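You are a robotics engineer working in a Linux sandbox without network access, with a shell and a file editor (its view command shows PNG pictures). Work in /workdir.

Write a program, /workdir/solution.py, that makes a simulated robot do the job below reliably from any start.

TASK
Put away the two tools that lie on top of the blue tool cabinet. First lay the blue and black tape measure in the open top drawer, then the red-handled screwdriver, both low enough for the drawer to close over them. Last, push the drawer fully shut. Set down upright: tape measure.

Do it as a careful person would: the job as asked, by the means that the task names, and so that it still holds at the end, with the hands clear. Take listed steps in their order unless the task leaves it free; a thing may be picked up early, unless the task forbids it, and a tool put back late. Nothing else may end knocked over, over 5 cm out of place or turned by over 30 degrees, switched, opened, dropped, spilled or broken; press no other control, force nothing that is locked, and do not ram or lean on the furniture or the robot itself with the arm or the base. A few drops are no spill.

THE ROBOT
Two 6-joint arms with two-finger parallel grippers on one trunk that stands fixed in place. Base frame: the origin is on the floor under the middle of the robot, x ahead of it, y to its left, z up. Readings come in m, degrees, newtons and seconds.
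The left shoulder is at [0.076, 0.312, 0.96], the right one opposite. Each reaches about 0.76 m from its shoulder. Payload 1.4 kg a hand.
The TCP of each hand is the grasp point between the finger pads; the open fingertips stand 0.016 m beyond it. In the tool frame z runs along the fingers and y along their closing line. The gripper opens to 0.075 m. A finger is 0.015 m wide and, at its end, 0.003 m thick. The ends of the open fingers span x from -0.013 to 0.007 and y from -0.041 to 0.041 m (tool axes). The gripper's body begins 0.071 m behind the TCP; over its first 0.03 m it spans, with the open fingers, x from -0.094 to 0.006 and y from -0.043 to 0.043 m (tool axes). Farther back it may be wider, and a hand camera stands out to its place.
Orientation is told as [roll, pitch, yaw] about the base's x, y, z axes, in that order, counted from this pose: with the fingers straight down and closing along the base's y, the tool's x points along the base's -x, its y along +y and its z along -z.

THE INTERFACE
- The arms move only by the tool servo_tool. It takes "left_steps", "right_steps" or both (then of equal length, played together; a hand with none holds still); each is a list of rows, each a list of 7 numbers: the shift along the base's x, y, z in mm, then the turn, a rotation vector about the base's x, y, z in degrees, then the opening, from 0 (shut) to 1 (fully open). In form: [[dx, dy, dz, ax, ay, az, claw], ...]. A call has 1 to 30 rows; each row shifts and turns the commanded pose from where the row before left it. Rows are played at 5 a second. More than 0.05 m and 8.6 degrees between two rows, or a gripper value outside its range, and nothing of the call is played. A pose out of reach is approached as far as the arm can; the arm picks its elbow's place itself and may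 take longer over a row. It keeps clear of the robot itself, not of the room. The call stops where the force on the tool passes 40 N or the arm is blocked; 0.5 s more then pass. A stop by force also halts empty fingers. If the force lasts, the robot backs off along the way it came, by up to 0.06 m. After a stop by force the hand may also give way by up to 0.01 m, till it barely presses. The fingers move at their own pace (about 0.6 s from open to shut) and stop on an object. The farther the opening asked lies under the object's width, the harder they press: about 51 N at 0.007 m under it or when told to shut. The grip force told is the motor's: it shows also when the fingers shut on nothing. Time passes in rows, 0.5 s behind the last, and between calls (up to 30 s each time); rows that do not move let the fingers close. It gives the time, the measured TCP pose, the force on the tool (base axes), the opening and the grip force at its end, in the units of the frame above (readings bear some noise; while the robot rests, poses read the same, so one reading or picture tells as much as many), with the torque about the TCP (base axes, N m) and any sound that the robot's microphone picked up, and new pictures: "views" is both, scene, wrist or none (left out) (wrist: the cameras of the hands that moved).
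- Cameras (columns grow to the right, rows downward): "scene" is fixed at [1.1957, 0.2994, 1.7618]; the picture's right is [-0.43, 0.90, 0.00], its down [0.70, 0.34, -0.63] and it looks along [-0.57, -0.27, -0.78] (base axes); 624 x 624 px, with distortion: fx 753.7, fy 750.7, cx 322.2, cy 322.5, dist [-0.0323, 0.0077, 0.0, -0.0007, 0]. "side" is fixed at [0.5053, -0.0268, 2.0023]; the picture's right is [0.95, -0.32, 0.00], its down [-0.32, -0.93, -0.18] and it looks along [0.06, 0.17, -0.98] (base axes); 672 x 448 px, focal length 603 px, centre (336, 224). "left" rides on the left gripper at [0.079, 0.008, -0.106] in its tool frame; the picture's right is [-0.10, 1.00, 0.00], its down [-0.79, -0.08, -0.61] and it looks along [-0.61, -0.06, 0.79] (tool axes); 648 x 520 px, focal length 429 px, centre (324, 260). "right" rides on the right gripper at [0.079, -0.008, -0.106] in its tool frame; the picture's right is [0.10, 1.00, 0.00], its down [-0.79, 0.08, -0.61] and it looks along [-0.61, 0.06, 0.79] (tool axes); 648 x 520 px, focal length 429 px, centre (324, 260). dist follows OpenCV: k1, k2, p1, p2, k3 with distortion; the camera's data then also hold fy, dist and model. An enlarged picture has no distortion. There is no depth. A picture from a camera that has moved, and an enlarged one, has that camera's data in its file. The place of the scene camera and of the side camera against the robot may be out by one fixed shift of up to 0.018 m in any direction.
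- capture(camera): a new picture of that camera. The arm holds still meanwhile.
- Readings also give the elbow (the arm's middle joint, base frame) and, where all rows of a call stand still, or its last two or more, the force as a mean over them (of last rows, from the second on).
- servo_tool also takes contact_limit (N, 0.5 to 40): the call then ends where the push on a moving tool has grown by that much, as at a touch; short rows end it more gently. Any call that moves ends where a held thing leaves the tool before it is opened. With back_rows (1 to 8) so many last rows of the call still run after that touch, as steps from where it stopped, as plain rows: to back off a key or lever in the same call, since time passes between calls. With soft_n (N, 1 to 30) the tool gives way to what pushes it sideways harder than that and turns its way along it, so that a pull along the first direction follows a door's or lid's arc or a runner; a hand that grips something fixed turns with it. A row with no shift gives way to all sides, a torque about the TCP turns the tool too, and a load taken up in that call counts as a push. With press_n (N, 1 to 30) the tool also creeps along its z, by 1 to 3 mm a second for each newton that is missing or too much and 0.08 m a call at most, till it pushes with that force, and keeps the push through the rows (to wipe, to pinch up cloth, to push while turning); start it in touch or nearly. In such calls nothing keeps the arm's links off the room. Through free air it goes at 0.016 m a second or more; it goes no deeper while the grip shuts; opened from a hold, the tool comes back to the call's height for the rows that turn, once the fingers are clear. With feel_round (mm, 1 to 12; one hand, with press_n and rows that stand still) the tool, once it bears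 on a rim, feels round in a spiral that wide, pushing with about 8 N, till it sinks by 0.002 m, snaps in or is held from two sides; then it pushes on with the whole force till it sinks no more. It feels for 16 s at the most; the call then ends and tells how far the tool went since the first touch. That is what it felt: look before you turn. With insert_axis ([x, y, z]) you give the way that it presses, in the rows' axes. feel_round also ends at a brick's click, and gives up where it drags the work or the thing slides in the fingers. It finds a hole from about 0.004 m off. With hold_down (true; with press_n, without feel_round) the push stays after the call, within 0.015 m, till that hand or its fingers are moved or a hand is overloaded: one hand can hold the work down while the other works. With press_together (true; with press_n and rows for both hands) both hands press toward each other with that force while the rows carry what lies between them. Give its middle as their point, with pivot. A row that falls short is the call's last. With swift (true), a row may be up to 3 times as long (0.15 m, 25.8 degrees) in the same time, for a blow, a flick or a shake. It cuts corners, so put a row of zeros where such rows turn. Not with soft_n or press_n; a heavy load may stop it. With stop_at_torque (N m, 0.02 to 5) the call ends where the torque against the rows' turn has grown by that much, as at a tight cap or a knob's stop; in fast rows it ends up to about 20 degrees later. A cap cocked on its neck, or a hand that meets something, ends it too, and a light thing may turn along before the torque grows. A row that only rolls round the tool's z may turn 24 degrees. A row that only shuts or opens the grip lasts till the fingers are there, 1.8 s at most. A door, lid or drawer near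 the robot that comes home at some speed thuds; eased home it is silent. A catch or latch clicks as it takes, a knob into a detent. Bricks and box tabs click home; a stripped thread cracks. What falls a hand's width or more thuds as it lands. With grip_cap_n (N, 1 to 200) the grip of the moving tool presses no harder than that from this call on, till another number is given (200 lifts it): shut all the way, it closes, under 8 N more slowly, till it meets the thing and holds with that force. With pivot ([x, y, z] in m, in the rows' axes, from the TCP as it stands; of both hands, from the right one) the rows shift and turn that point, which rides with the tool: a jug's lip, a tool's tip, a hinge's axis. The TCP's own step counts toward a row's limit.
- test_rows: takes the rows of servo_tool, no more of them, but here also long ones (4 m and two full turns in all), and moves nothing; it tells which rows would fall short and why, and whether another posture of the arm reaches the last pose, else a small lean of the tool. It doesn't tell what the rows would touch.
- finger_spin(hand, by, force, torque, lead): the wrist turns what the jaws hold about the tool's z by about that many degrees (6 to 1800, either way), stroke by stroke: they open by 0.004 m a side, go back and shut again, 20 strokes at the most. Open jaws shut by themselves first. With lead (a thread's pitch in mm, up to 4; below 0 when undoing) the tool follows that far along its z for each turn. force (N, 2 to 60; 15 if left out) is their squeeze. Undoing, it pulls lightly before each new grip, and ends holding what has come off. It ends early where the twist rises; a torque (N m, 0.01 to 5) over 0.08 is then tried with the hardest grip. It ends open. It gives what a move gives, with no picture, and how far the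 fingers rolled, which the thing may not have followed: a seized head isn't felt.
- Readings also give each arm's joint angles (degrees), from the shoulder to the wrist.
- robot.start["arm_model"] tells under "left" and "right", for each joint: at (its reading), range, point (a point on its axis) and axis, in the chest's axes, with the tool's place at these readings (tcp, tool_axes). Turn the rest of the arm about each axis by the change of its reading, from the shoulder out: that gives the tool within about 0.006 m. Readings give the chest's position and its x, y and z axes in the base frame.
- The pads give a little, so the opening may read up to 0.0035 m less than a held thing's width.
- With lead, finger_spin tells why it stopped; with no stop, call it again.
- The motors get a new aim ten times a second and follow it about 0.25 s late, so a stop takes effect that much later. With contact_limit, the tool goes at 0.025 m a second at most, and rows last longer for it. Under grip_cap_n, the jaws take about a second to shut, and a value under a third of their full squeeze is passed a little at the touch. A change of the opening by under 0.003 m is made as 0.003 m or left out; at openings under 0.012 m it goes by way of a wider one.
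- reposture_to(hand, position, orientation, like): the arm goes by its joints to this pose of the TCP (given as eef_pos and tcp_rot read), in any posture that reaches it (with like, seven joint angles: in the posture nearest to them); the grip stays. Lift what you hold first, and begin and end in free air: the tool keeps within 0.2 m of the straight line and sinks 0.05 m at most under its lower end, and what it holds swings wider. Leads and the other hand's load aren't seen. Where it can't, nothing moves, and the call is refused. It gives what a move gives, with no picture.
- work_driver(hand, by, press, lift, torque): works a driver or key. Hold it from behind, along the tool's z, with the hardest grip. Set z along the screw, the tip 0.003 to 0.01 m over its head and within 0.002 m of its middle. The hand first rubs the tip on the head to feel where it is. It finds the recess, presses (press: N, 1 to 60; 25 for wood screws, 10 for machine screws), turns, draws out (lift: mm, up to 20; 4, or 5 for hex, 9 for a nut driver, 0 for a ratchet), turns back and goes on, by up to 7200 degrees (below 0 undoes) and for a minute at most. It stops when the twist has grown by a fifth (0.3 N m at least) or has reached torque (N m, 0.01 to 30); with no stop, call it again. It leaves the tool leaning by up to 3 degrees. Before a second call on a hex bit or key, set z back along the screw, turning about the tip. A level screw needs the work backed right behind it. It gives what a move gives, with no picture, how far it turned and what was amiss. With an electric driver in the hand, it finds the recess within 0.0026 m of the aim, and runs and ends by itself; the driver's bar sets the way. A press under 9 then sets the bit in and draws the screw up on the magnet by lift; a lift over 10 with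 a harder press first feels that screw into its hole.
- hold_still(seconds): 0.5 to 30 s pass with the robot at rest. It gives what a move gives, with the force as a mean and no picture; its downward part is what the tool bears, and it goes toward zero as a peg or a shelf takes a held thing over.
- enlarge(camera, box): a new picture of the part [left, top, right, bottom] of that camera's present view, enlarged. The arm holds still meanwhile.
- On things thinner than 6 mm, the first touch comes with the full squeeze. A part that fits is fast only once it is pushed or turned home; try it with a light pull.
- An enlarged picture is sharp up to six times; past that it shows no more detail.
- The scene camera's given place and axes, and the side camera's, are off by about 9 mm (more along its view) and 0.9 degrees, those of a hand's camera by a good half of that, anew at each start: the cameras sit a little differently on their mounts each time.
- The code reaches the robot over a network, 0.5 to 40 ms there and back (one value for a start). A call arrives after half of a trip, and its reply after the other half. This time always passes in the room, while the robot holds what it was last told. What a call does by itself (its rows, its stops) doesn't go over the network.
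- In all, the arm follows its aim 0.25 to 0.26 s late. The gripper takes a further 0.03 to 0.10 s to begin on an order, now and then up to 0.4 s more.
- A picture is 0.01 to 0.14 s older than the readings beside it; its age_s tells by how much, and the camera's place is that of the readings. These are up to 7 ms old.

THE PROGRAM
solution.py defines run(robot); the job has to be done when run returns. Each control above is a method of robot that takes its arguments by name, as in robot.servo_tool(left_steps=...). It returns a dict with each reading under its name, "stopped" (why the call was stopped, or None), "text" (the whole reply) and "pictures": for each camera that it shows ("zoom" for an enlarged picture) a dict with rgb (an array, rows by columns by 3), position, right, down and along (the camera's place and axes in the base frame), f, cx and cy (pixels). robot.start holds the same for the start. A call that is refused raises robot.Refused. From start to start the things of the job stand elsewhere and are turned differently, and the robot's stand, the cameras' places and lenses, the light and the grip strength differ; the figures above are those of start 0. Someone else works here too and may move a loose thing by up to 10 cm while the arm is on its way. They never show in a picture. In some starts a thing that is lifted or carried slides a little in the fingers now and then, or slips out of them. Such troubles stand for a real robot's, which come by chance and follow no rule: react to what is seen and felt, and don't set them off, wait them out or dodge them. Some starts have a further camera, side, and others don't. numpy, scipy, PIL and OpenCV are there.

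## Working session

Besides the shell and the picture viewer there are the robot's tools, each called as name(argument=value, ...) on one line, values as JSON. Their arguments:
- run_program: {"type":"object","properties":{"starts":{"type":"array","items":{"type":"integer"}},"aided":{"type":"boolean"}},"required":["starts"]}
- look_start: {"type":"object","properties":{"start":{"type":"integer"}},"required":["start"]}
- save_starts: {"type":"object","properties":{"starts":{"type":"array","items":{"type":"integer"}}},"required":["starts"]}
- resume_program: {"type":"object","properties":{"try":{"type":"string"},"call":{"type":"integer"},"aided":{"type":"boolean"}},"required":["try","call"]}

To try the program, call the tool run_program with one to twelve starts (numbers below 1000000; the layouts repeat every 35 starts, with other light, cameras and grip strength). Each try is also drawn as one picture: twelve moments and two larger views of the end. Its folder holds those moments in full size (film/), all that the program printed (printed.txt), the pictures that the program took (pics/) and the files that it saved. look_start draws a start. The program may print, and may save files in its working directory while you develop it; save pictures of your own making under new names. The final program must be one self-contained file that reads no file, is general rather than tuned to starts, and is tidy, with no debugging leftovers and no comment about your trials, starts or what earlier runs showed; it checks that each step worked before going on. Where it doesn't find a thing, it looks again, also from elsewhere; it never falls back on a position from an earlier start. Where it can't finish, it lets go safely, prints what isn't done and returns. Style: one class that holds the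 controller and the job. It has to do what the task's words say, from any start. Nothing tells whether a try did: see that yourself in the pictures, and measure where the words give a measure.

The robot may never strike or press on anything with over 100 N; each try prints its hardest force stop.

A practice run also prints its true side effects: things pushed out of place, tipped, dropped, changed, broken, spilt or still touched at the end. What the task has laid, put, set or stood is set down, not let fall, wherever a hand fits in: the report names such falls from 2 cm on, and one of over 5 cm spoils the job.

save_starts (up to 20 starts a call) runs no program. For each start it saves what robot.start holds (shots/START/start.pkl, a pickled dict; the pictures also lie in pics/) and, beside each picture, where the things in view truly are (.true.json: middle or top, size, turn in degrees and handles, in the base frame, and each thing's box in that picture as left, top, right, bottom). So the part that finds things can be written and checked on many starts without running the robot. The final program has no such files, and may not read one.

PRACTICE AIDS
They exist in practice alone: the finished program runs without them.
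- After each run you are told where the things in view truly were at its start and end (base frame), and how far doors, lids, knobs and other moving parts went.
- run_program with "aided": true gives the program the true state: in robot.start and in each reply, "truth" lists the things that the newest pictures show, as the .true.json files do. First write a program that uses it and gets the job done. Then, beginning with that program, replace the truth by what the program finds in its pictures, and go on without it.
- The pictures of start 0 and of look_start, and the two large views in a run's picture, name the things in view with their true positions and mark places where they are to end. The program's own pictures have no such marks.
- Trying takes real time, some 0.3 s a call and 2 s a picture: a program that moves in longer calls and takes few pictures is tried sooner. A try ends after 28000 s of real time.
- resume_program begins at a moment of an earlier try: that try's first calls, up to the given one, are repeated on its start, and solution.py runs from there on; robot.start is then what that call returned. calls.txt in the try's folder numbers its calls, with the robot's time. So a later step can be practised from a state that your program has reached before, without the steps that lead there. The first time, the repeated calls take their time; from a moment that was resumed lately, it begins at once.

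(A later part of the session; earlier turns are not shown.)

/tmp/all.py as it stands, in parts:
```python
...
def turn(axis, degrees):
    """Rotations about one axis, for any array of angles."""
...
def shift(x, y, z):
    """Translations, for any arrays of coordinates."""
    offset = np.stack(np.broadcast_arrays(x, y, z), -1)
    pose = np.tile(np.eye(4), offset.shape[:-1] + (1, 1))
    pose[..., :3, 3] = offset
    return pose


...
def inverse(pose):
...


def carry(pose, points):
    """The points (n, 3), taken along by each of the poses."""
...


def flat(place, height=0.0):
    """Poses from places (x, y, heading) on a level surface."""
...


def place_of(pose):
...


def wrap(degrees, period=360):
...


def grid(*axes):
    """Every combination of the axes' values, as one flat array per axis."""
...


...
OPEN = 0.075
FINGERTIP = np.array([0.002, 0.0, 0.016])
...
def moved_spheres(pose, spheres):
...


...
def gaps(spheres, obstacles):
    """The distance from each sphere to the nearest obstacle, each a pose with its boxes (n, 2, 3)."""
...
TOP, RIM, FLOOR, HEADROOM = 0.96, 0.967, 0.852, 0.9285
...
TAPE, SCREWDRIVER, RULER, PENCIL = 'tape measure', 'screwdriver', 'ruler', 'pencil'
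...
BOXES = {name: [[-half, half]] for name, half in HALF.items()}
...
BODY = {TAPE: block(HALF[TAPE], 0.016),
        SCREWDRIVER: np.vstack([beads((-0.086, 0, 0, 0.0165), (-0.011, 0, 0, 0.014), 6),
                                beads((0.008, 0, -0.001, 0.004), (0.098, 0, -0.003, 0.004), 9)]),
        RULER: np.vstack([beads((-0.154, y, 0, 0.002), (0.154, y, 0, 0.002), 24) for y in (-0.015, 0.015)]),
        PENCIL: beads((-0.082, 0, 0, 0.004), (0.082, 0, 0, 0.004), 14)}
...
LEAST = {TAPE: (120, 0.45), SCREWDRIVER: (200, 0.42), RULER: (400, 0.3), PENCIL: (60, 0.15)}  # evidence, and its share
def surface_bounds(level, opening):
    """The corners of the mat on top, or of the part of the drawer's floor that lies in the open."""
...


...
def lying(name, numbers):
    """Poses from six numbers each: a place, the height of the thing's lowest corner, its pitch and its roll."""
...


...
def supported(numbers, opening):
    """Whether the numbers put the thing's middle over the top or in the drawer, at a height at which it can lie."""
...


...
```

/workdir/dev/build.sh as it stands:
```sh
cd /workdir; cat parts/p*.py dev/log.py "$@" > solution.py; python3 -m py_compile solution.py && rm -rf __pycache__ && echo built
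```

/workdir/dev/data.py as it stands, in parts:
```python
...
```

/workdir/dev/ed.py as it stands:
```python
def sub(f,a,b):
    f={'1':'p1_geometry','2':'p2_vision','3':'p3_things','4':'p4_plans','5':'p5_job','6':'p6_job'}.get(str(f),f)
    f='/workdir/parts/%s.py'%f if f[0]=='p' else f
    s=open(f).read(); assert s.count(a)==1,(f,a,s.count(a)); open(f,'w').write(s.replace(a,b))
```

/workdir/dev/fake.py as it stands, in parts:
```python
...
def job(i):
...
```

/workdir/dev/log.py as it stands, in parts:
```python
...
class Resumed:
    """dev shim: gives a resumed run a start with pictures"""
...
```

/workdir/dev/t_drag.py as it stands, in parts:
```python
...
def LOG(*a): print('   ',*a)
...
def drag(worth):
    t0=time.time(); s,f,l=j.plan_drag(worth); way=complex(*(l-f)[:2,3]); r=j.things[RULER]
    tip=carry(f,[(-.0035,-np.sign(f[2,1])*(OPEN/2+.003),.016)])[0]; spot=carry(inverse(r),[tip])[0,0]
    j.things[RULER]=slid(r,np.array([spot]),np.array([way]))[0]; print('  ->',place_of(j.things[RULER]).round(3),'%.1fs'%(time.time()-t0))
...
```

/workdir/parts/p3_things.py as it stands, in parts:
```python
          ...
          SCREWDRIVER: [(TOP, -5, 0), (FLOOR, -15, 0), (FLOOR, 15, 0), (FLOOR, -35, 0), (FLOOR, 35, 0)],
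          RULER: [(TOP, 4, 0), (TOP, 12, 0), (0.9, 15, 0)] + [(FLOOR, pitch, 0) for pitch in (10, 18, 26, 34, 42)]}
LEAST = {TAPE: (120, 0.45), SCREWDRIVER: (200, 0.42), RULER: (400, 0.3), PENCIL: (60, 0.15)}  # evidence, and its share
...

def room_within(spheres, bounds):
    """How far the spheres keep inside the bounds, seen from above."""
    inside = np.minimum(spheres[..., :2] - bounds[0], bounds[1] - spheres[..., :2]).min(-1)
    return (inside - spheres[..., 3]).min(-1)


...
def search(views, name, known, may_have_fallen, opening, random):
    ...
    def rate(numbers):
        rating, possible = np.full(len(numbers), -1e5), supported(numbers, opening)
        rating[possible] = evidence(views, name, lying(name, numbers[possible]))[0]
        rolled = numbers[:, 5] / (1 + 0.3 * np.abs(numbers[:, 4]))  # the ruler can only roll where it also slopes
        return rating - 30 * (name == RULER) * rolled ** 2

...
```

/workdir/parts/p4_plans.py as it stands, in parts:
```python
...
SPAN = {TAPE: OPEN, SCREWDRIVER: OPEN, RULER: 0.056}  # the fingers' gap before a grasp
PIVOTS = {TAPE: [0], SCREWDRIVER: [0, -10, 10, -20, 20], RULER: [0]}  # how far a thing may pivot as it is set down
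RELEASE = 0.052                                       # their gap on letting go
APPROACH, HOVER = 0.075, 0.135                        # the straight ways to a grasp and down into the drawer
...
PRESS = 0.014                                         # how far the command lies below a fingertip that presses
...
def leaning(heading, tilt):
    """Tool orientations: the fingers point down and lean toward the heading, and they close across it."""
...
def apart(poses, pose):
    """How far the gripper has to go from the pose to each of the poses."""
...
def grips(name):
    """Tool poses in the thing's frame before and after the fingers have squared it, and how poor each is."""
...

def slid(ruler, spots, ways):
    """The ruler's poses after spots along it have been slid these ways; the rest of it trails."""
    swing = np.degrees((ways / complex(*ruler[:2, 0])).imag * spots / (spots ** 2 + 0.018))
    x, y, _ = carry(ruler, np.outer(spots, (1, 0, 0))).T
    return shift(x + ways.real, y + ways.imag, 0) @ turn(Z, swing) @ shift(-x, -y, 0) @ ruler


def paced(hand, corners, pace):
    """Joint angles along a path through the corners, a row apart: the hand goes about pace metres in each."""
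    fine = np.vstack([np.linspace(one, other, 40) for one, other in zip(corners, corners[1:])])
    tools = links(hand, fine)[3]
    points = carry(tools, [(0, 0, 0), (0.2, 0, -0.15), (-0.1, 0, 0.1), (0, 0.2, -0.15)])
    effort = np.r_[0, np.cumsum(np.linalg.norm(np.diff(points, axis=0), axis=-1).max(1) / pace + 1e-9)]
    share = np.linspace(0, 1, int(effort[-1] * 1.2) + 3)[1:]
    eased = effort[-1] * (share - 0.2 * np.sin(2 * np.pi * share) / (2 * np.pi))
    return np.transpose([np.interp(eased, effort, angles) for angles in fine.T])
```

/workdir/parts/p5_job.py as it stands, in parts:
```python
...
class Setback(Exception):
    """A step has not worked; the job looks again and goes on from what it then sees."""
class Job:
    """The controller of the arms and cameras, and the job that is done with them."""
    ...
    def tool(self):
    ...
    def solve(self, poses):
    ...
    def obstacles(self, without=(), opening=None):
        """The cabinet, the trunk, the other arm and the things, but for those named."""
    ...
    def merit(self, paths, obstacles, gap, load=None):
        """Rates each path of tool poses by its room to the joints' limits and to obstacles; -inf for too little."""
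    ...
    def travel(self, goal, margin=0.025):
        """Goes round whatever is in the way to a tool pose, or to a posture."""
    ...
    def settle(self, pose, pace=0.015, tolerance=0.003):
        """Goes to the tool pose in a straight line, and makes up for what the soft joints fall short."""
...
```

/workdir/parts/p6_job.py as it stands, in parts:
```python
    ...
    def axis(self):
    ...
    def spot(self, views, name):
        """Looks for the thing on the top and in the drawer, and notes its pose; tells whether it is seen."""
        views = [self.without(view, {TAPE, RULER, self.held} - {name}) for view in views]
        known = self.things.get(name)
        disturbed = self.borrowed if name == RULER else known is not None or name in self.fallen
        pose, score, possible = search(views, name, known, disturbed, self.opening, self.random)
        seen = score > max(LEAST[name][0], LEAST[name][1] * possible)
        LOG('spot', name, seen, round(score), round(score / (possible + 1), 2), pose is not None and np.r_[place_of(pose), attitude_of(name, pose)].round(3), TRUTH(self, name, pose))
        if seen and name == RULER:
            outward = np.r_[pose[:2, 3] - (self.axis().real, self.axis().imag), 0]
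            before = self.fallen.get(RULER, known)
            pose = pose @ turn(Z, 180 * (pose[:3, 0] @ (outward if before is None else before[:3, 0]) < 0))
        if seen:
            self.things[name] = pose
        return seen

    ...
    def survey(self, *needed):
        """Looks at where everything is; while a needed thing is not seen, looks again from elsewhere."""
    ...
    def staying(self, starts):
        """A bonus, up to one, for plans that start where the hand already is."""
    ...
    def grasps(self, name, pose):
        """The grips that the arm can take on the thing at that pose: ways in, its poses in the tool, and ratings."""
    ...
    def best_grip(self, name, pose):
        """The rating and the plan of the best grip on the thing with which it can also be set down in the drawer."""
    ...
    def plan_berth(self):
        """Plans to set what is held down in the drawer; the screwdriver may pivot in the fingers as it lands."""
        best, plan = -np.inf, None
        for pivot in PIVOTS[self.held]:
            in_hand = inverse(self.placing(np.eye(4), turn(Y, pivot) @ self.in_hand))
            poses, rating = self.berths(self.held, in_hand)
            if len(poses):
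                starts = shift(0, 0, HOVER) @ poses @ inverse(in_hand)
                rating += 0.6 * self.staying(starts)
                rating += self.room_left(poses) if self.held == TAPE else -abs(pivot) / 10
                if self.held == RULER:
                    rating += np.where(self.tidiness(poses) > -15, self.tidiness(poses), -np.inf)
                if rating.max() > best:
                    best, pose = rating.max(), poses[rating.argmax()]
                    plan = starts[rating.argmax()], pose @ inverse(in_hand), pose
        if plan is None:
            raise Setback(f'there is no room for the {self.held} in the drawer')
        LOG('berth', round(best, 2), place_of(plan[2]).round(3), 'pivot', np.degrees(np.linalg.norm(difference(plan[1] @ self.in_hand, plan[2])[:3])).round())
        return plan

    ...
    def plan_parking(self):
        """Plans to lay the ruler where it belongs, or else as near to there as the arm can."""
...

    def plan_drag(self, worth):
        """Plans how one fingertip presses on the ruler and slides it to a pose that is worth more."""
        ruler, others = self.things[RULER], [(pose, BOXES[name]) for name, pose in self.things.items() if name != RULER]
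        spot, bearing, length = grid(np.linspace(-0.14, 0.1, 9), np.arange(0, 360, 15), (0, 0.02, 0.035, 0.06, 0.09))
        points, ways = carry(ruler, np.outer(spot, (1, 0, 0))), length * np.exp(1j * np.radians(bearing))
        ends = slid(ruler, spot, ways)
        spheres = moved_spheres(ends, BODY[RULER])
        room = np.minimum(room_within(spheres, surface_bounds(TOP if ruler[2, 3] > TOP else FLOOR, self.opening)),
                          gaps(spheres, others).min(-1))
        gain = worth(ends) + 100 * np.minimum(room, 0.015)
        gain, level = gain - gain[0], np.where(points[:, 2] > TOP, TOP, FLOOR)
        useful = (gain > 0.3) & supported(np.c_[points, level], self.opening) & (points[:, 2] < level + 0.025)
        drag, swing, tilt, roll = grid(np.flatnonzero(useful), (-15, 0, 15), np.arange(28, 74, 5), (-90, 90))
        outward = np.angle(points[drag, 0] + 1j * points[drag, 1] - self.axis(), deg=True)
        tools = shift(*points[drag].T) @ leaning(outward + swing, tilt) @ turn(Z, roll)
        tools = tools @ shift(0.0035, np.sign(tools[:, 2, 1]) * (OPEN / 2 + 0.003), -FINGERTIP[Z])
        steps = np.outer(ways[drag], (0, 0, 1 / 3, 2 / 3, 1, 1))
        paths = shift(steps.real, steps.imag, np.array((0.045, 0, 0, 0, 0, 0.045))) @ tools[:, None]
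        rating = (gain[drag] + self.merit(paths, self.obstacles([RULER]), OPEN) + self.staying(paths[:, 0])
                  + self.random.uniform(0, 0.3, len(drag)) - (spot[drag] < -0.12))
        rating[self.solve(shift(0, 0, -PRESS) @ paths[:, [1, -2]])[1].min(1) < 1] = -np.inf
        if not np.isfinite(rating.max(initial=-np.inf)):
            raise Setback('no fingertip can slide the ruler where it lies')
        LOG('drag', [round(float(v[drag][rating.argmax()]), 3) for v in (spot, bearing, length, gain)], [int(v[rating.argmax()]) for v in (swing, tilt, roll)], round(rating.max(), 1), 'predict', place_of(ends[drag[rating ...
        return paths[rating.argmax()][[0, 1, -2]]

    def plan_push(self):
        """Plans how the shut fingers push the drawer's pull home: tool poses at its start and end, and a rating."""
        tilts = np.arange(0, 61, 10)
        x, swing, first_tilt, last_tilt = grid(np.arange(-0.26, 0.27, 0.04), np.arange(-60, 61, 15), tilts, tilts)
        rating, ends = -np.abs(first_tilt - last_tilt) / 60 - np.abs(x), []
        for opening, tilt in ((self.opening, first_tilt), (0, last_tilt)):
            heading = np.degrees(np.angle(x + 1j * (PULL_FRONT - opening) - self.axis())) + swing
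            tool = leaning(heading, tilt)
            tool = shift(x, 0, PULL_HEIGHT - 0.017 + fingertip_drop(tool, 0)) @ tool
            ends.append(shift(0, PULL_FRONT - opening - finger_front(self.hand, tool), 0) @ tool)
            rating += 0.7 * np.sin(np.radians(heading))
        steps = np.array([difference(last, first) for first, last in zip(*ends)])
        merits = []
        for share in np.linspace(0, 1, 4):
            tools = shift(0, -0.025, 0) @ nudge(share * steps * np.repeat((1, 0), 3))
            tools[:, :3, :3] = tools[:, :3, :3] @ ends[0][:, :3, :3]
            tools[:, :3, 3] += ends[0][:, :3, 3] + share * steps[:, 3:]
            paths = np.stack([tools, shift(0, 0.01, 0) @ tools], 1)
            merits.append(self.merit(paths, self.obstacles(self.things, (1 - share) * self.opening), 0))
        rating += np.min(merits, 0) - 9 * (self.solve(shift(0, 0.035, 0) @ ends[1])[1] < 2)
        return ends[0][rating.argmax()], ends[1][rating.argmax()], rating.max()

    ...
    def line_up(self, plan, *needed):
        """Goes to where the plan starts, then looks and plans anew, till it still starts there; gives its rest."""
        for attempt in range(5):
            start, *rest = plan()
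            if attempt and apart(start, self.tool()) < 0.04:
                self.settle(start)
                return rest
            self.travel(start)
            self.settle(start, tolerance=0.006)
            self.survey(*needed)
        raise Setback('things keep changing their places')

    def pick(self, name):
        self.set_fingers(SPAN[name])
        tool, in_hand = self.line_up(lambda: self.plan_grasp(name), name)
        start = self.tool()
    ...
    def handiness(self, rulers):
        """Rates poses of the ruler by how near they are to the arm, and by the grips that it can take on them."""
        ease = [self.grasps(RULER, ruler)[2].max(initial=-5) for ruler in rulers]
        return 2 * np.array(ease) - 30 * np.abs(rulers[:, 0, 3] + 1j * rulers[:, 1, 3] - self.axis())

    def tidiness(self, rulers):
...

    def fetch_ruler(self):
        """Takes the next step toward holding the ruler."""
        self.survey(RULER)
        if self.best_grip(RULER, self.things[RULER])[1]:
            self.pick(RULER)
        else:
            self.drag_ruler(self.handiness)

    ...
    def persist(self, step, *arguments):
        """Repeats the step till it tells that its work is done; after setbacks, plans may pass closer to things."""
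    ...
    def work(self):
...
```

View /tmp/m.png

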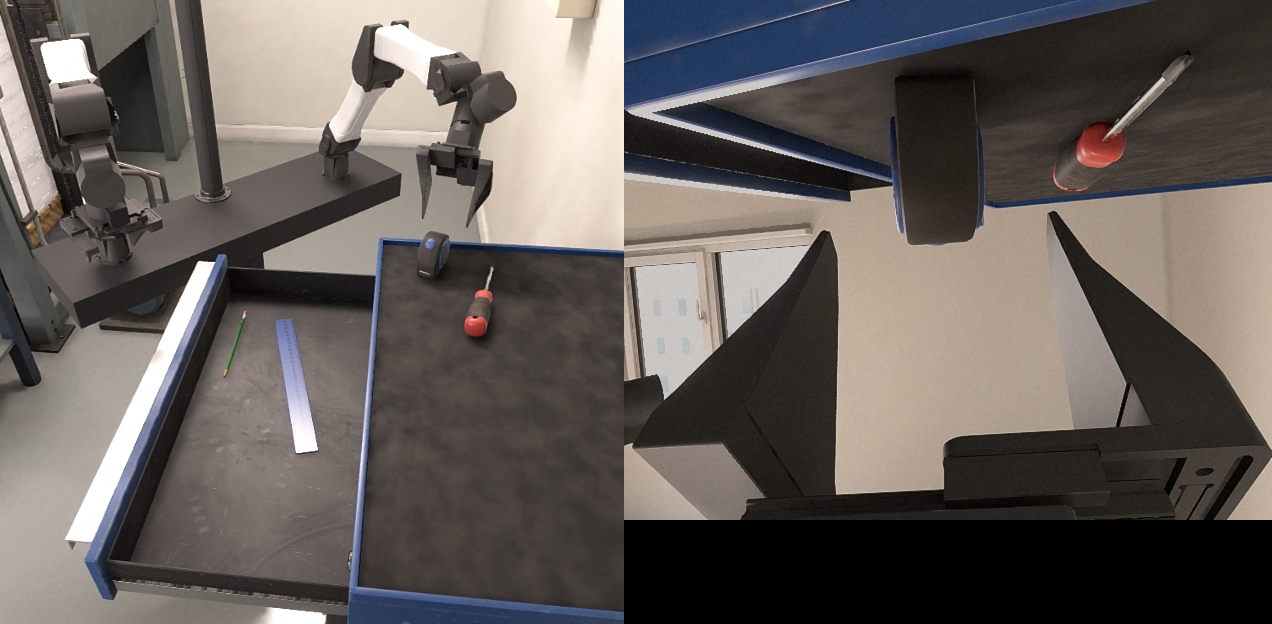

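```bash
cd /workdir; export OMP_NUM_THREADS=1 OPENBLAS_NUM_THREADS=1
python3 - <<'E'
exec(open('/workdir/dev/ed.py').read())
sub(6,'''        seen = score > max(LEAST[name][0], LEAST[name][1] * possible)
''','''        unmoved = pose is not None and known is not None and apart(pose, known) < 0.03
        seen = score > max(LEAST[name][0], LEAST[name][1] * possible * (0.5 if unmoved else 1))
''')
sub(6,'''        for attempt in range(5):
            start, *rest = plan()
            if attempt and apart(start, self.tool()) < 0.04:
                self.settle(start)
                return rest
            self.travel(start)
            self.settle(start, tolerance=0.006)
            self.survey(*needed)
        raise Setback('things keep changing their places')
''','''        start, *rest = plan()
        self.travel(start)
        for _ in range(4):
            self.settle(start, tolerance=0.006)
            self.survey(*needed)
            start, *rest = plan()
            if apart(start, self.tool()) < 0.04:
                break
            self.travel(start)
        self.settle(start)
        return rest
''')
sub(3,'''          RULER: [(TOP, 4, 0), (TOP, 12, 0), (0.9, 15, 0)] + [(FLOOR, pitch, 0) for pitch in (10, 18, 26, 34, 42)]}''',
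'''          RULER: [(TOP, 4, 0), (TOP, 12, 0), (0.9, 15, 0), (TOP, 0, 90), (FLOOR, 0, 90)]
          + [(FLOOR, pitch, 0) for pitch in (10, 18, 26, 34, 42)]}''')
sub(3,"""        rolled = numbers[:, 5] / (1 + 0.3 * np.abs(numbers[:, 4]))  # the ruler can only roll where it also slopes
""","""        rolled = wrap(numbers[:, 5], 90) / (1 + 0.3 * np.abs(numbers[:, 4]))  # a level ruler lies on a face or an edge
""")
s=open('parts/p4_plans.py').read()
a=s.index('def slid('); b=s.index('def paced(')
open('parts/p4_plans.py','w').write(s[:a]+s[b:])
s=open('parts/p6_job.py').read()
a=s.index('    def plan_drag(self, worth):'); b=s.index('    def plan_push(self):')
s=s[:a]+'''    def plan_drag(self, worth):
        """Plans how one fingertip presses on the ruler and slides it to a pose that is worth more."""
        ruler, others = self.things[RULER], [(pose, BOXES[name]) for name, pose in self.things.items() if name != RULER]
        ways = np.multiply(*grid((0, 0.025, 0.04, 0.06, 0.09), np.exp(1j * np.radians(np.arange(0, 360, 15)))))
        ends = shift(ways.real, ways.imag, 0) @ ruler
        spheres, bounds = moved_spheres(ends, BODY[RULER]), surface_bounds(level_under(ruler[2, 3]), self.opening)
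        room = np.minimum(room_within(spheres, bounds), gaps(spheres, others).min(-1))
        gain = worth(ends) + 100 * np.minimum(room, 0.015)
        way, spot, swing, tilt, roll = grid(np.flatnonzero(gain > gain[0] + 0.3), np.linspace(-0.14, 0.1, 9),
                                            (-15, 0, 15), np.arange(28, 74, 5), (-90, 90))
        x, y, z = carry(ruler, np.outer(spot, (1, 0, 0))).T
        tools = shift(x, y, z) @ leaning(np.angle(x + 1j * y - self.axis(), deg=True) + swing, tilt) @ turn(Z, roll)
        tools = tools @ shift(0.0035, np.sign(tools[:, 2, 1]) * (OPEN / 2 + 0.003), -FINGERTIP[Z])
        steps = np.outer(ways[way], (0, 0, 1 / 3, 2 / 3, 1, 1))
        paths = shift(steps.real, steps.imag, np.array((0.045, 0, 0, 0, 0, 0.045))) @ tools[:, None]
        usable = supported(np.c_[x, y, z, level_under(z)], self.opening) & (z < level_under(z) + 0.025)
        usable &= self.solve(shift(0, 0, -PRESS) @ paths[:, [1, -2]])[1].min(1) > 1
        rating, paths = (gain[way] - (spot < -0.12) + self.random.uniform(0, 0.3, len(way)))[usable], paths[usable]
        rating += self.merit(paths, self.obstacles([RULER]), OPEN) + self.staying(paths[:, 0])
        if not np.isfinite(rating.max(initial=-np.inf)):
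            raise Setback('no fingertip can slide the ruler where it lies')
        LOG('drag', [round(float(v[usable][rating.argmax()]), 3) for v in (spot, np.angle(ways[way], deg=True), abs(ways[way]), gain[way] - gain[0], swing, tilt, roll)], round(rating.max(), 1), 'predict', place_of(ends[way[usable][rating.argmax()]]).round(3))
        return paths[rating.argmax()][[0, 1, -2]]

'''+s[b:]
open('parts/p6_job.py','w').write(s)
sub(3,'''def room_within(''','''def level_under(height):
    return np.where(height > TOP, TOP, FLOOR)


def room_within(''')
sub(6,'''        ease = [self.grasps(RULER, ruler)[2].max(initial=-5) for ruler in rulers]
        return 2 * np.array(ease) - 30 * np.abs(rulers[:, 0, 3] + 1j * rulers[:, 1, 3] - self.axis())
''','''        if abs(rulers[0, 2, 2]) < 0.5:  # it stands on its edge, and tips onto its face when it is slid sideways
            return 100 * np.minimum(np.abs((inverse(self.things[RULER]) @ rulers)[:, 2, 3]), 0.03)
        ease = [self.grasps(RULER, ruler)[2].max(initial=-5) for ruler in rulers]
        return 2 * np.array(ease) - 30 * np.abs(rulers[:, 0, 3] + 1j * rulers[:, 1, 3] - self.axis())
''')
E
python3 - <<'E'
s=open('/workdir/dev/t_drag.py').read()
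a=s.index("    tip=carry"); b=s.index("def fetch")
s=s[:a]+"    j.things[RULER]=shift(way.real,way.imag,0)@r; print('  ->',place_of(j.things[RULER]).round(3),'%.1fs'%(time.time()-t0))\n"+s[b:]
open('/workdir/dev/t_drag.py','w').write(s)
E
python3 dev/t_drag.py 34; python3 dev/t_drag.py 30; cat dev/x_resume.py; grep -n "SETBACK\|stopped" runs/033_start139/calls.txt | head; sed -n 85,100p runs/033_start139/calls.txt | cut -c1-150
```

```text
    drag [-0.11, 0.0, 0.09, 2.694, -15.0, 68.0, 90.0] -28.9 predict [   0.016   -0.124 -164.   ]
  -> [   0.016   -0.124 -164.   ] 0.3s
    drag [-0.05, 0.0, 0.06, 10.547, -15.0, 63.0, 90.0] -17.5 predict [   0.076   -0.124 -164.   ]
  -> [   0.076   -0.124 -164.   ] 0.7s
grip -0.6239417774003808
    berth -7.3 [   0.06    -0.117 -170.   ] pivot 0.0
parked [   0.06    -0.117 -170.   ]
tape grip 1.5733629155930013 50.00000000000001 0.06790614128112793
    berth 9.44 [   0.21    -0.222 -170.   ] pivot 0.0
grip -1.3932993242511298
    berth -7.3 [   0.06    -0.117 -170.   ] pivot 0.0
parked [   0.06    -0.117 -170.   ]
    drag [-0.11, 180.0, 0.09, 5.378, -15.0, 58.0, 90.0] 0.0 predict [  -0.03    -0.117 -170.   ]
  -> [  -0.03    -0.117 -170.   ] 0.5s
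    drag [-0.08, -165.0, 0.04, 2.294, -15.0, 73.0, 90.0] 2.4 predict [  -0.069   -0.127 -170.   ]
  -> [  -0.069   -0.127 -170.   ] 0.1s
screwdriver grip 1.9045434621026083 45.00000000000001 0.09259247779846191
    berth 3.58 [  0.165  -0.117 180.   ] pivot 0.0
grip -2.420497328829999
parked [-0.087 -0.128  7.   ]
tape grip 0.8390233026941658 55.00000000000001 0.049268245697021484
    berth 6.53 [-0.21  -0.192 10.   ] pivot 0.0
    drag [-0.11, 90.0, 0.025, 6.768, 0.0, 53.0, -90.0] -21.2 predict [-0.087 -0.103  7.   ]
  -> [-0.087 -0.103  7.   ] 0.8s
grip -1.6518913746295087
    berth -1.15 [-0.075 -0.117  0.   ] pivot 0.0
parked [-0.075 -0.117  0.   ]
screwdriver grip 1.6624791385713684 50.00000000000001 0.06826090812683105
    berth 3.11 [-0.15  -0.072  0.   ] pivot 0.0
def run(robot):
    if 'scene' in robot.start.get('pictures',{}): return Job(robot).work()
    j=Job(Resumed(robot)); j.ruler_home=flat([-.074,-.124,16],FLOOR+.0015); j.borrowed=True; j.fallen[RULER]=flat([0,0,16],1.0)
    j.work()
85 121.1 s capture
86 121.1 s capture
87 123.1 s capture
88 126.7 s servo_tool
89 126.7 s capture
90 126.7 s capture
91 126.7 s capture
92 128.5 s capture
93 131.8 s servo_tool
94 131.8 s capture
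95 131.9 s capture
96 131.9 s capture
97 133.8 s capture
98 136.2 s servo_tool
99 136.2 s capture
100 136.2 s capture
```

```bash
cd /workdir; export OMP_NUM_THREADS=1 OPENBLAS_NUM_THREADS=1
python3 - <<'E'
exec(open('dev/fake.py').read())
j=job(34)
try: j.plan_drag(lambda r:np.zeros(len(r)))
except Setback as e: print('ok',e)
j.things[RULER]=lying(RULER,np.array([.109,-.147,190,FLOOR,0,90.]))
def LOG(*a): print(*a)
print(j.best_grip(RULER,j.things[RULER])); j.plan_drag(j.handiness)
E
cat > dev/x_resume.py <<'E'
def run(robot):
    if 'scene' in robot.start.get('pictures',{}): return Job(robot).work()
    j=Job(Resumed(robot)); j.ruler_home=flat([-.074,-.124,16],FLOOR+.0015); j.borrowed=True
    j.persist(j.get_ready)
    if j.hand=='right': j.ruler_home=j.ruler_home@turn(Z,180)
    j.fallen[RULER]=shift(0,0,.1)@j.ruler_home; j.get_ready=lambda:True
    j.work()
E
bash dev/build.sh dev/x_resume.py
```

```text
ok no fingertip can slide the ruler where it lies
(-inf, None)
drag [0.01, -90.0, 0.09, 3.0, 0.0, 58.0, 90.0] 7.8 predict [   0.109   -0.237 -170.   ]
built
```

resume_program(try="033_start139", call=88, aided=true)

```text
start 139: the program crashed; ended at 165 s after 20 calls; force stops 0; side effects: ruler tipped; ruler was pushed out of place; picture: runs/034_start139/film.png
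truly, at the start (base frame, m): tape measure middle [0.76, -0.022, 0.993], turned 36.0 degrees; top tool cabinet drawer inside top [0.672, 0.176, 0.852], turned -135.0 degrees; cross screwdriver middle [0.721, 0.03, 0.975], turned -142.0 degrees; top tool cabinet drawer middle [0.609, 0.24, 0.872], slid to 0.3 (shut 0.0, open 0.375); pencil middle [0.668, 0.395, 0.856], turned -135.0 degrees; ruler middle [0.695, 0.259, 0.854], turned -119.0 degrees
truly, at the end (base frame, m): tape measure middle [0.76, -0.022, 0.993], turned 36.0 degrees; top tool cabinet drawer inside top [0.673, 0.176, 0.852], turned -135.0 degrees; cross screwdriver middle [0.721, 0.03, 0.975], turned -142.0 degrees; top tool cabinet drawer middle [0.609, 0.24, 0.872], slid to 0.2999 (shut 0.0, open 0.375); pencil middle [0.668, 0.395, 0.856], turned -135.0 degrees; ruler middle [0.548, 0.146, 0.869], turned -125.0 degrees
truly, parts that move: top tool cabinet drawer slides from 0 (shut) to 375 (open) mm: 300 at the start, 299.9 to 300 on the way, 299.9 at the end; third tool cabinet drawer slides from 0 (shut) to 375 (open) mm: 0 at the start, 0 to 0 on the way, 0 at the end; fourth tool cabinet drawer slides from 0 (shut) to 375 (open) mm: 0 at the start, 0 to 0 on the way, 0 at the end
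Traceback (most recent call last):
  File "solution.py", line 1930, in run
    j.work()
    ~~~~~~^^
  File "solution.py", line 1853, in work
    self.persist(*to_do[name])
    ~~~~~~~~~~~~^^^^^^^^^^^^^^
  File "solution.py", line 1837, in persist
    if step(*arguments):
       ~~~~^^^^^^^^^^^^
  File "solution.py", line 1756, in stow
    self.survey(name)
    ~~~~~~~~~~~^^^^^^
  File "solution.py", line 1339, in survey
    views = self.look()
  File "solution.py", line 1174, in look
    LOGLOOK(self)
    ~~~~~~~^^^^^^
  File "solution.py", line 1884, in LOGLOOK
    _LOOKS.append((_CAP[0],copy.deepcopy(d),_things(j.robot.start))); LOG('  looknr',len(_LOOKS)-1); pickle.dump(_LOOKS,open('looks.pkl','wb'))
                                                                                                     ~~~~~~~~~~~^^^^^^^^^^^^^^^^^^^^^^^^^^^^^^^
AttributeError: Can't get local object 'run.<locals>.<lambda>'
```

```bash
cd /workdir; python3 - <<'E'
exec(open('/workdir/dev/ed.py').read())
sub(6,'''            return 100 * np.minimum(np.abs((inverse(self.things[RULER]) @ rulers)[:, 2, 3]), 0.03)
''','''            along, _, sideways = np.abs(inverse(self.things[RULER]) @ rulers)[:, :3, 3].T
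            return -100 * np.hypot(along, sideways - 0.04)
''')
E
cat > dev/x_resume.py <<'E'
def run(robot):
    if 'scene' in robot.start.get('pictures',{}): return Job(robot).work()
    j=Job(Resumed(robot)); j.ruler_home=flat([-.074,-.124,16],FLOOR+.0015); j.borrowed=True
    j.persist(j.get_ready)
    if j.hand=='right': j.ruler_home=j.ruler_home@turn(Z,180)
    j.fallen[RULER]=shift(0,0,.1)@j.ruler_home; Job.get_ready=lambda s:True
    j.work()
E
bash dev/build.sh dev/x_resume.py
```

```text
built
```

resume_program(try="033_start139", call=88, aided=true)

```text
start 139: the program ran to its end; ended at 822 s after 630 calls; force stops 0; side effects: ruler tipped; ruler was pushed out of place; picture: runs/035_start139/film.png
truly, at the start (base frame, m): tape measure middle [0.76, -0.022, 0.993], turned 36.0 degrees; top tool cabinet drawer inside top [0.672, 0.176, 0.852], turned -135.0 degrees; cross screwdriver middle [0.721, 0.03, 0.975], turned -142.0 degrees; top tool cabinet drawer middle [0.609, 0.24, 0.872], slid to 0.3 (shut 0.0, open 0.375); pencil middle [0.668, 0.395, 0.856], turned -135.0 degrees; ruler middle [0.695, 0.259, 0.854], turned -119.0 degrees
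truly, at the end (base frame, m): tape measure middle [0.637, -0.082, 0.886], turned 57.0 degrees; cross screwdriver middle [0.765, -0.142, 0.86], turned 43.0 degrees; top tool cabinet drawer middle [0.821, 0.027, 0.872], slid to -0.0 (shut 0.0, open 0.375); second tool cabinet drawer middle [0.821, 0.027, 0.779], slid to 0.0 (shut 0.0, open 0.375); ruler middle [0.891, 0.016, 0.854], turned -122.0 degrees
truly, parts that move: top tool cabinet drawer slides from 0 (shut) to 375 (open) mm: 300 at the start, -0 to 300 on the way, -0 at the end; second tool cabinet drawer slides from 0 (shut) to 375 (open) mm: 0 at the start, 0 to 0 on the way, 0 at the end
Trying again, as there is no room for the ruler in the drawer.
Trying again, as there is no room for the ruler in the drawer.
Trying again, as the ruler has slipped out of the fingers.
Trying again, as the ruler has slipped out of the fingers.
Trying again, as there is no room for the ruler in the drawer.
Trying again, as the screwdriver has slipped out of the fingers.
Both tools are in the drawer, and it is shut.
```

```bash
cd /workdir; python3 dev/show.py 035_start139 1 | cut -c1-200 | grep -v "spot sd\|spot tape\|^[0-9]* stroke\|at stroke\|in stroke" | head -120
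```

```text
runs/035_start139
0 cabinet 0.3020000000000002 [(0.97), (0.98)]
163 adjust [0.96 0.95 0.88 0.98 0.81 0.91 0.98] [0.7 0.5 0.2 11 4.4 2.1 0 1 -0.8 -0.7 1.2 -1.6 0 0.1 0 0.7 -1.8 -0.2 -1.1]
163 spot ruler True 1299 0.47 [0.11 -0.145 9.756 0.851 3.494 97.697] TRUE [0.11 -0.148 0.869] yaw 10 tilt 90 f0.8520 | e [1 3 8] yaw -0
163 stow tape True False -inf
163 spot ruler True 1314 0.43 [0.108 -0.145 -168.829 0.851 4.683 -97.557] TRUE [0.11 -0.148 0.869] yaw 10 tilt 90 f0.8520 | e [-1 3 12] yaw 1
169 drag [0.07, 105.0, 0.04, 3.731, 0.0, 73.0, 90.0] 3.9 predict [0.098 -0.106 -168.829]
175 spot ruler True 3731 0.92 [0.108 -0.157 -172.428 0.848 3.533 -87.288] TRUE [0.11 -0.148 0.869] yaw 10 tilt 90 f0.8520 | e [-2 -9 6] yaw -2
175 drag [0.04, 90.0, 0.04, 3.473, 0.0, 68.0, 90.0] 5.0 predict [0.108 -0.117 -172.428]
187 dragged [-1.3 0.4 -9.6] TRUE [0.105 -0.143 0.854] yaw 11 tilt 180 f0.8520 | e [3 -14 21] yaw -3
188 spot ruler True 7479 0.81 [0.103 -0.144 10.455 0.852 0 0] TRUE [0.105 -0.143 0.854] yaw 11 tilt 180 f0.8520 | e [-2 0 -0] yaw -1
188 stow tape True False -inf
188 spot ruler True 7248 0.8 [0.103 -0.143 -169.328 0.852 0 -0] TRUE [0.105 -0.143 0.854] yaw 11 tilt 180 f0.8520 | e [-2 0 -0] yaw -0
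206 touch -0.0018 lag 0.0083 [-4.3 -1.3 -1.8]
208 picked ruler TRUE [0.104 -0.144 0.854] yaw 10 tilt 180 f0.8520 | e [-7 -1 1] yaw 1
211 inspect 9689 [0.41 0.7] [0.2 3.2 0.3 3.9 -1.3 4.2] TRUE [0.107 -0.14 1.008] yaw 10 tilt 176 f0.9950 | e [-5 1 -5] yaw 0
211 stow tape True False -inf
218 inspect 8208 [0.66 0.7] [0.5 0.1 -0.8 -2.8 1.5 -2.4] TRUE [0.263 0.178 1.041] yaw -10 tilt 177 f1.0320 | e [-3 4 -3] yaw 0
228 touch -0.0007 lag 0.0113 [-5 3.5 -0.7]
233 spot ruler True 8268 0.68 [0.258 0.188 170.107 0.96 1.6 -0] TRUE [0.26 0.186 0.968] yaw -11 tilt 178 f0.9600 | e [-1 2 -2] yaw 1
243 picked ruler TRUE [0.26 0.186 0.968] yaw -11 tilt 178 f0.9600 | e [-2 4 -2] yaw 0
245 inspect 7871 [0.48 0.71] [1.2 1 -0.4 -4.4 -2.9 -3.4] TRUE [0.259 0.186 1.031] yaw -11 tilt 177 f1.0220 | e [-2 5 -1] yaw 0
245 stow tape True False -inf
251 inspect 6554 [0.63 0.71] [-1.8 -0.3 0.6 0.9 0 1.8] TRUE [0.247 0.096 1.076] yaw -23 tilt 116 f1.0320 | e [-4 2 -1] yaw 0
267 inspect 6028 [0.67 0.71] [-1.2 0.1 0.9 -0.1 -0.5 -1] TRUE [0.257 0.12 1.076] yaw -11 tilt 115 f1.0340 | e [-4 2 -0] yaw 0
267 stow tape True False -inf
271 inspect 5626 [0.65 0.73] [-0.8 0 1.1 -0.4 -1.4 -0.4] TRUE [0.245 0.121 1.08] yaw -13 tilt 111 f1.0390 | e [-4 2 1] yaw -0
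283 inspect 6003 [0.7 0.75] [-0.7 0.2 0.7 0.3 1.8 0.3] TRUE [0.255 0.128 1.073] yaw -6 tilt 116 f1.0330 | e [-5 2 0] yaw -0
283 stow tape True False -inf
287 inspect 6324 [0.74 0.79] [-0.6 -0.4 1.1 1.4 0.7 0.4] TRUE [0.249 0.131 1.079] yaw -10 tilt 115 f1.0370 | e [-4 2 -0] yaw -0
300 inspect 5127 [0.66 0.75] [-1.8 0.9 0.5 -0.2 0.1 -1.7] TRUE [0.254 0.146 1.079] yaw 0 tilt 109 f1.0370 | e [-2 3 -1] yaw 0
300 stow tape True False -inf
313 inspect 3342 [0.32 0.49] [0.2 -0.2 -0.1 -2.4 -1.2 4.7] TRUE [0.049 0.002 1.067] yaw -76 tilt 111 f1.0320 | e [-2 5 -2] yaw 0
328 inspect 3480 [0.45 0.51] [0 0.7 0.4 -1.3 0.4 -4.1] TRUE [0.14 -0.019 1.075] yaw -91 tilt 110 f1.0480 | e [2 6 -5] yaw 1
328 stow tape True False -0.25
333 inspect 2912 [0.41 0.45] [0.3 -0.6 0.3 2.2 -1.9 0.2] TRUE [0.147 -0.013 1.072] yaw -88 tilt 124 f1.0490 | e [3 5 -6] yaw 0
349 inspect 2869 [-0.34 0.63] [-0.6 6.2 0.2 -1.4 0.2 -4.8] TRUE [0.221 0.002 1.071] yaw -65 tilt 112 f1.0360 | e [2 4 -5] yaw 1
349 stow tape True False 1.55
349 berth -7.83 [0.075 -0.133 -160] pivot 0.0
357 inspect 9565 [0.6 0.69] [-0.3 3.7 -0.3 -2.9 1.4 0.8] TRUE [0.078 -0.138 0.999] yaw 19 tilt 172 f0.9880 | e [-4 1 -1] yaw 1
357 SETBACK there is no room for the ruler in the drawer
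357 inspect 10079 [0.67 0.68] [-0.1 -0.1 0.1 0.7 0.8 0.5] TRUE [0.078 -0.138 0.999] yaw 19 tilt 172 f0.9880 | e [-4 1 -1] yaw 1
357 stow tape True False 1.61
357 berth -8.99 [0.06 -0.118 180] pivot 0.0
362 inspect 10216 [0.49 0.66] [0 3.2 -0.2 1.2 0.2 -0.3] TRUE [0.064 -0.118 1.004] yaw -1 tilt 172 f0.9970 | e [-4 2 -0] yaw 1
362 SETBACK there is no room for the ruler in the drawer
362 inspect 10624 [0.63 0.64] [-0.1 0.2 0 -0.1 0.1 0.1] TRUE [0.065 -0.119 1.004] yaw -1 tilt 172 f0.9970 | e [-5 3 -1] yaw 1
362 stow tape True False 1.6
371 inspect 8130 [0.39 0.65] [-0.1 4.5 -0.2 0.6 0.6 -1.8] TRUE [0.268 0.235 1.031] yaw -22 tilt 169 f1.0050 | e [-2 3 6] yaw 2
382 touch -0.0056 lag 0.0088 [-2.5 1.6 -5.6]
387 spot ruler True 6373 0.63 [0.262 0.242 159.104 0.96 1.6 -0] TRUE [0.264 0.239 0.968] yaw -22 tilt 177 f0.9600 | e [-2 4 -2] yaw 1
399 picked ruler TRUE [0.264 0.239 0.969] yaw -22 tilt 177 f0.9600 | e [-3 2 -1] yaw 1
402 berth -7.29 [0.06 -0.118 -170] pivot 0.0
409 inspect 10155 [0.4 0.67] [-0.2 10 -0.1 -4.7 0.3 -0.1] TRUE [0.062 -0.119 0.982] yaw 10 tilt 172 f0.9580 | e [-4 0 -1] yaw 0
409 berth -8.74 [0.06 -0.103 180] pivot 0.0
412 inspect 10095 [0.67 0.68] [0.1 0.6 0 0.2 -0.2 -1.4] TRUE [0.065 -0.104 1.001] yaw 0 tilt 179 f0.9960 | e [-4 1 0] yaw 0
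412 berth -8.39 [0.06 -0.118 180] pivot 0.0
425 touch -0.0026 lag 0.0132 [-6.3 0.7 -2.6]
431 spot ruler True 8786 0.68 [0.058 -0.117 -179.332 0.852 0 0] TRUE [0.057 -0.12 0.854] yaw 1 tilt 180 f0.8520 | e [1 3 -1] yaw -0
431 stow tape True False 1.61
446 picked tape TRUE [0.252 0.142 0.994] yaw 171 tilt 1 f0.9600 | e [2 2 -2] yaw -2
450 berth 9.76 [0.21 -0.223 -170] pivot 0.0
 level True
456 berth 10.66 [0.21 -0.223 -170] pivot 0.0
471 touch -0.0008 lag 0.0107 [-3.5 0.2 -0.8]
476 stow tape False True 1.49
476 stow sd True False -inf
492 touch -0.0019 lag 0.0117 [-4.4 1.6 -1.9]
493 picked ruler TRUE [0.057 -0.118 0.854] yaw 1 tilt 180 f0.8520 | e [-7 3 3] yaw 0
 play 10 tcp [0.1999 -0.113 1.0277] err [-0.2 1.4 6.5] F [-0.2, -0.1, -0.9] gap 0.0 498s stopped in row 10 (right hand): the held thing left the tool
498 SETBACK the ruler has slipped out of the fingers
498 spot ruler True 9836 0.71 [0.094 -0.115 -179.529 0.852 0 -0] TRUE [0.092 -0.118 0.854] yaw 0 tilt 180 f0.8520 | e [2 3 -0] yaw 0
498 stow sd True False -inf
514 touch -0.0024 lag 0.0099 [-3.3 0.5 -2.4]
515 picked ruler TRUE [0.091 -0.118 0.854] yaw 0 tilt 180 f0.8520 | e [-7 0 2] yaw 1
519 inspect 10033 [0.5 0.71] [-0.2 1.4 0.7 5.1 -0.5 3.4] TRUE [0.092 -0.116 1.015] yaw -1 tilt 179 f1.0100 | e [-3 2 -6] yaw 1
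519 stow sd True False -inf
525 inspect 8756 [0.4 0.72] [0.9 -0.4 -0.1 -1.8 -1.1 -2.5] TRUE [0.264 0.126 1.036] yaw -1 tilt 177 f1.0280 | e [-4 3 -2] yaw 1
535 touch -0.0025 lag 0.0085 [-5.9 3.5 -2.5]
539 spot ruler True 8533 0.67 [0.253 0.129 -179.56 0.96 1.6 0] TRUE [0.255 0.126 0.968] yaw 0 tilt 178 f0.9600 | e [-2 3 -2] yaw 0
550 picked ruler TRUE [0.255 0.126 0.968] yaw 0 tilt 177 f0.9600 | e [-2 2 -1] yaw 1
 play 4 tcp [0.3966 0.1308 1.0031] err [-0.8 0.5 4] F [0.3, -0.8, 0.9] gap 0.0 552s stopped in row 4 (right hand): the held thing left the tool
552 SETBACK the ruler has slipped out of the fingers
552 spot ruler True 5562 0.66 [0.253 0.129 1.215 0.96 0 0] TRUE [0.256 0.125 0.968] yaw 0 tilt 178 f0.9600 | e [-3 4 -7] yaw 1
552 stow sd True False -inf
552 spot ruler True 5477 0.65 [0.253 0.129 -178.868 0.96 0 -0] TRUE [0.256 0.125 0.968] yaw 0 tilt 178 f0.9600 | e [-3 4 -6] yaw 1
565 picked ruler TRUE [0.256 0.125 0.968] yaw 1 tilt 178 f0.9600 | e [-3 3 -7] yaw -0
567 inspect 8332 [0.62 0.71] [0.1 4.2 -0.5 -5.6 -0.5 -4.8] TRUE [0.257 0.125 1.021] yaw 1 tilt 175 f1.0070 | e [-3 3 -4] yaw 0
567 stow sd True False -inf
578 inspect 2471 [0.47 0.6] [0 0.6 -0.9 2.3 0.2 -11.8] TRUE [0.094 -0.094 1.055] yaw -42 tilt 112 f1.0130 | e [5 -4 3] yaw 1
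594 inspect 2284 [0.36 0.51] [-0.4 0.1 0.4 -5.5 -2.5 6.3] TRUE [0.196 0.027 1.039] yaw -28 tilt 110 f0.9960 | e [0 5 -2] yaw 1
594 stow sd True False -inf
600 inspect 2925 [0.25 0.47] [0.6 -0.1 0.5 3.3 1.1 1.8] TRUE [0.151 -0.01 1.034] yaw -37 tilt 116 f1.0080 | e [-1 5 -3] yaw -0
615 inspect 2970 [0.4 0.53] [-0.5 0 -0.9 -3.3 0.5 -2.8] TRUE [0.185 0.054 1.032] yaw -62 tilt 117 f1.0050 | e [1 5 0] yaw 0
615 stow sd True False -inf
623 inspect 3038 [0.33 0.48] [0.3 -0.1 0.1 -3.4 0.1 6.2] TRUE [0.081 0.066 1.027] yaw -90 tilt 107 f0.9980 | e [2 5 -1] yaw -0
640 inspect 2503 [0.24 0.48] [0 0.5 0.9 -1.1 0.9 1.2] TRUE [0.147 0.092 1.023] yaw -106 tilt 101 f0.9960 | e [3 8 -2] yaw 0
640 stow sd True False -inf
655 inspect 4726 [0.4 0.58] [-0.4 -0.5 1.2 5.4 -0.2 -0.8] TRUE [0.25 0.295 1.026] yaw 16 tilt 116 f0.9990 | e [-3 5 1] yaw -1
670 inspect 3086 [0.34 0.57] [-0.8 0.3 1.2 -1.9 -0.2 -4.1] TRUE [0.306 0.164 1.035] yaw 2 tilt 102 f0.9990 | e [-2 4 0] yaw -0
670 stow sd True False 1.81
670 berth -7.86 [0.075 -0.148 -160] pivot 0.0
678 inspect 9386 [0.53 0.71] [-0.8 5.2 0.1 -5 2 -1] TRUE [0.079 -0.152 1.003] yaw 20 tilt 175 f0.9890 | e [-5 2 0] yaw 0
678 berth -8.86 [0.06 -0.088 180] pivot 0.0
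681 inspect 10362 [0.6 0.64] [0.1 0.3 0.1 3 0.3 -0.7] TRUE [0.065 -0.089 1.016] yaw 0 tilt 177 f1.0110 | e [-4 3 0] yaw -0
681 SETBACK there is no room for the ruler in the drawer
681 inspect 10242 [0.65 0.65] [0 -0.1 0 0.2 0 0.1] TRUE [0.065 -0.089 1.017] yaw 0 tilt 177 f1.0110 | e [-4 3 -1] yaw -0
681 stow sd True False 1.81
681 berth -7.09 [0.06 -0.118 -170] pivot 0.0
686 inspect 10176 [0.66 0.66] [0 0.1 0 0.5 0.2 0.2] TRUE [0.064 -0.123 1.019] yaw 11 tilt 177 f1.0110 | e [-4 2 -2] yaw -0
686 berth -7.09 [0.06 -0.118 -170] pivot 0.0
698 touch -0.0022 lag 0.0089 [-4 -0.6 -2.2]
704 spot ruler True 9019 0.69 [0.06 -0.115 -168.545 0.852 0 0] TRUE [0.059 -0.118 0.854] yaw 12 tilt 180 f0.8520 | e [1 3 -1] yaw -1
704 stow sd True False 1.81
707 drag [-0.11, 180.0, 0.09, 5.36, -15.0, 58.0, 90.0] 0.0 predict [-0.03 -0.115 -168.615]
713 drag [-0.11, 180.0, 0.09, 5.383, -15.0, 58.0, 90.0] 1.3 predict [-0.032 -0.118 -168.815]
724 dragged [-3.8 0.5 -1.3] TRUE [-0.036 -0.116 0.854] yaw 12 tilt 180 f0.8520 | e [94 -2 -0] yaw -1
725 spot ruler True 7787 0.73 [-0.037 -0.116 11.791 0.852 0 -0] TRUE [-0.036 -0.116 0.854] yaw 12 tilt 180 f0.8520 | e [0 0 -0] yaw -0
725 spot ruler True 7580 0.73 [-0.037 -0.116 -168.291 0.852 0 0] TRUE [-0.036 -0.116 0.854] yaw 12 tilt 180 f0.8520 | e [-1 0 -0] yaw -0
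725 stow sd True False 1.81
```

```bash
cd /workdir; ls runs/035_start139; for d in runs/0[12][0-9]_* runs/03*; do if grep -q "ruler has slipped" $d/printed.txt 2>/dev/null; then echo $d $(grep -c "ruler has slipped" $d/printed.txt) $(tail -1 $d/printed.txt | cut -c1-80); fi; done; ls -d runs/02[0-9]_* runs/03* | wc -l
```

```text
calls.txt
film
film.png
log.txt
looks.pkl
pics
printed.txt
solution.py
strokes.pkl
runs/012_start0 1 Both tools are in the drawer, and it is shut.
runs/012_start14 1 Not finished, as the ruler cannot be grasped where it lies.
runs/012_start17 1 Not finished, as the ruler cannot be grasped where it lies.
runs/015_start17 2 The ruler has fallen and could not be set down again.
runs/018_start12 2 Stopped, as something is in the way of the tape measure. Not done: put the tape
runs/019_start0 1 Both tools are in the drawer, and it is shut.
runs/019_start10 1 Both tools are in the drawer, and it is shut.
runs/022_start37 2 Both tools are in the drawer, and it is shut.
runs/022_start50 1 Both tools are in the drawer, and it is shut.
runs/025_start81 1 Both tools are in the drawer, and it is shut.
runs/028_start117 1 Both tools are in the drawer, and it is shut.
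runs/028_start14009 1 Both tools are in the drawer, and it is shut.
runs/028_start70010 1 Both tools are in the drawer, and it is shut.
runs/028_start7007 2 Both tools are in the drawer, and it is shut.
runs/029_start20 1 Both tools are in the drawer, and it is shut.
runs/033_start139 1 The ruler has fallen and could not be set down again.
runs/035_start139 2 Both tools are in the drawer, and it is shut.
74
```

```bash
cd /workdir; export OMP_NUM_THREADS=1 OPENBLAS_NUM_THREADS=1; python3 - <<'E'
exec(open('/workdir/dev/ed.py').read())
sub(4,"""PIVOTS = {TAPE: [0], SCREWDRIVER: [0, -10, 10, -20, 20], RULER: [0]}  # how far a thing may pivot as it is set down
""","""PIVOTS = {TAPE: [0], SCREWDRIVER: [0, -10, 10, -20, 20], RULER: [0, -4, -8]}  # in the fingers, on being set down
""")
sub(6,'"""Plans to set what is held down in the drawer; the screwdriver may pivot in the fingers as it lands."""','"""Plans to set what is held down in the drawer; a long thing may pivot in the fingers as it lands."""')
E
python3 - <<'E'
exec(open('dev/fake.py').read())
def LOG(*a): print('   ',*a)
j=job(34); R=flat([-.074,-.124,196],FLOOR+.0015); j.ruler_home=R; del j.things[RULER]; j.held=RULER; j.state=dict(j.state); j.state['right_finger_gap']=.033
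for droop in (-4,0,4,8,12,16):
    j.in_hand=turn(Y,droop)@inverse(grips(RULER)[0][0])
    try:
        s,t,p=j.plan_parking(); print(droop,'far end z',carry(t@j.in_hand,[(.156,0,0)])[0,2].round(3),'near',carry(t@j.in_hand,[(-.156,0,0)])[0,2].round(3))
    except Setback as e: print(droop,e)
E
bash dev/build.sh
```

```text
    berth -7.07 [   0.075   -0.117 -170.   ] pivot 0.0
-4 far end z 0.867 near 0.867
    berth -7.3 [   0.06    -0.117 -170.   ] pivot 0.0
0 far end z 0.866 near 0.866
    berth -7.7 [   0.06    -0.117 -170.   ] pivot 4.0
4 far end z 0.845 near 0.867
    berth -8.1 [   0.06    -0.117 -170.   ] pivot 8.0
8 far end z 0.824 near 0.868
    berth -8.65 [   0.075   -0.117 -170.   ] pivot 8.0
12 far end z 0.824 near 0.867
    berth -9.76 [  0.06   -0.117 180.   ] pivot 8.0
16 far end z 0.823 near 0.866
built
```

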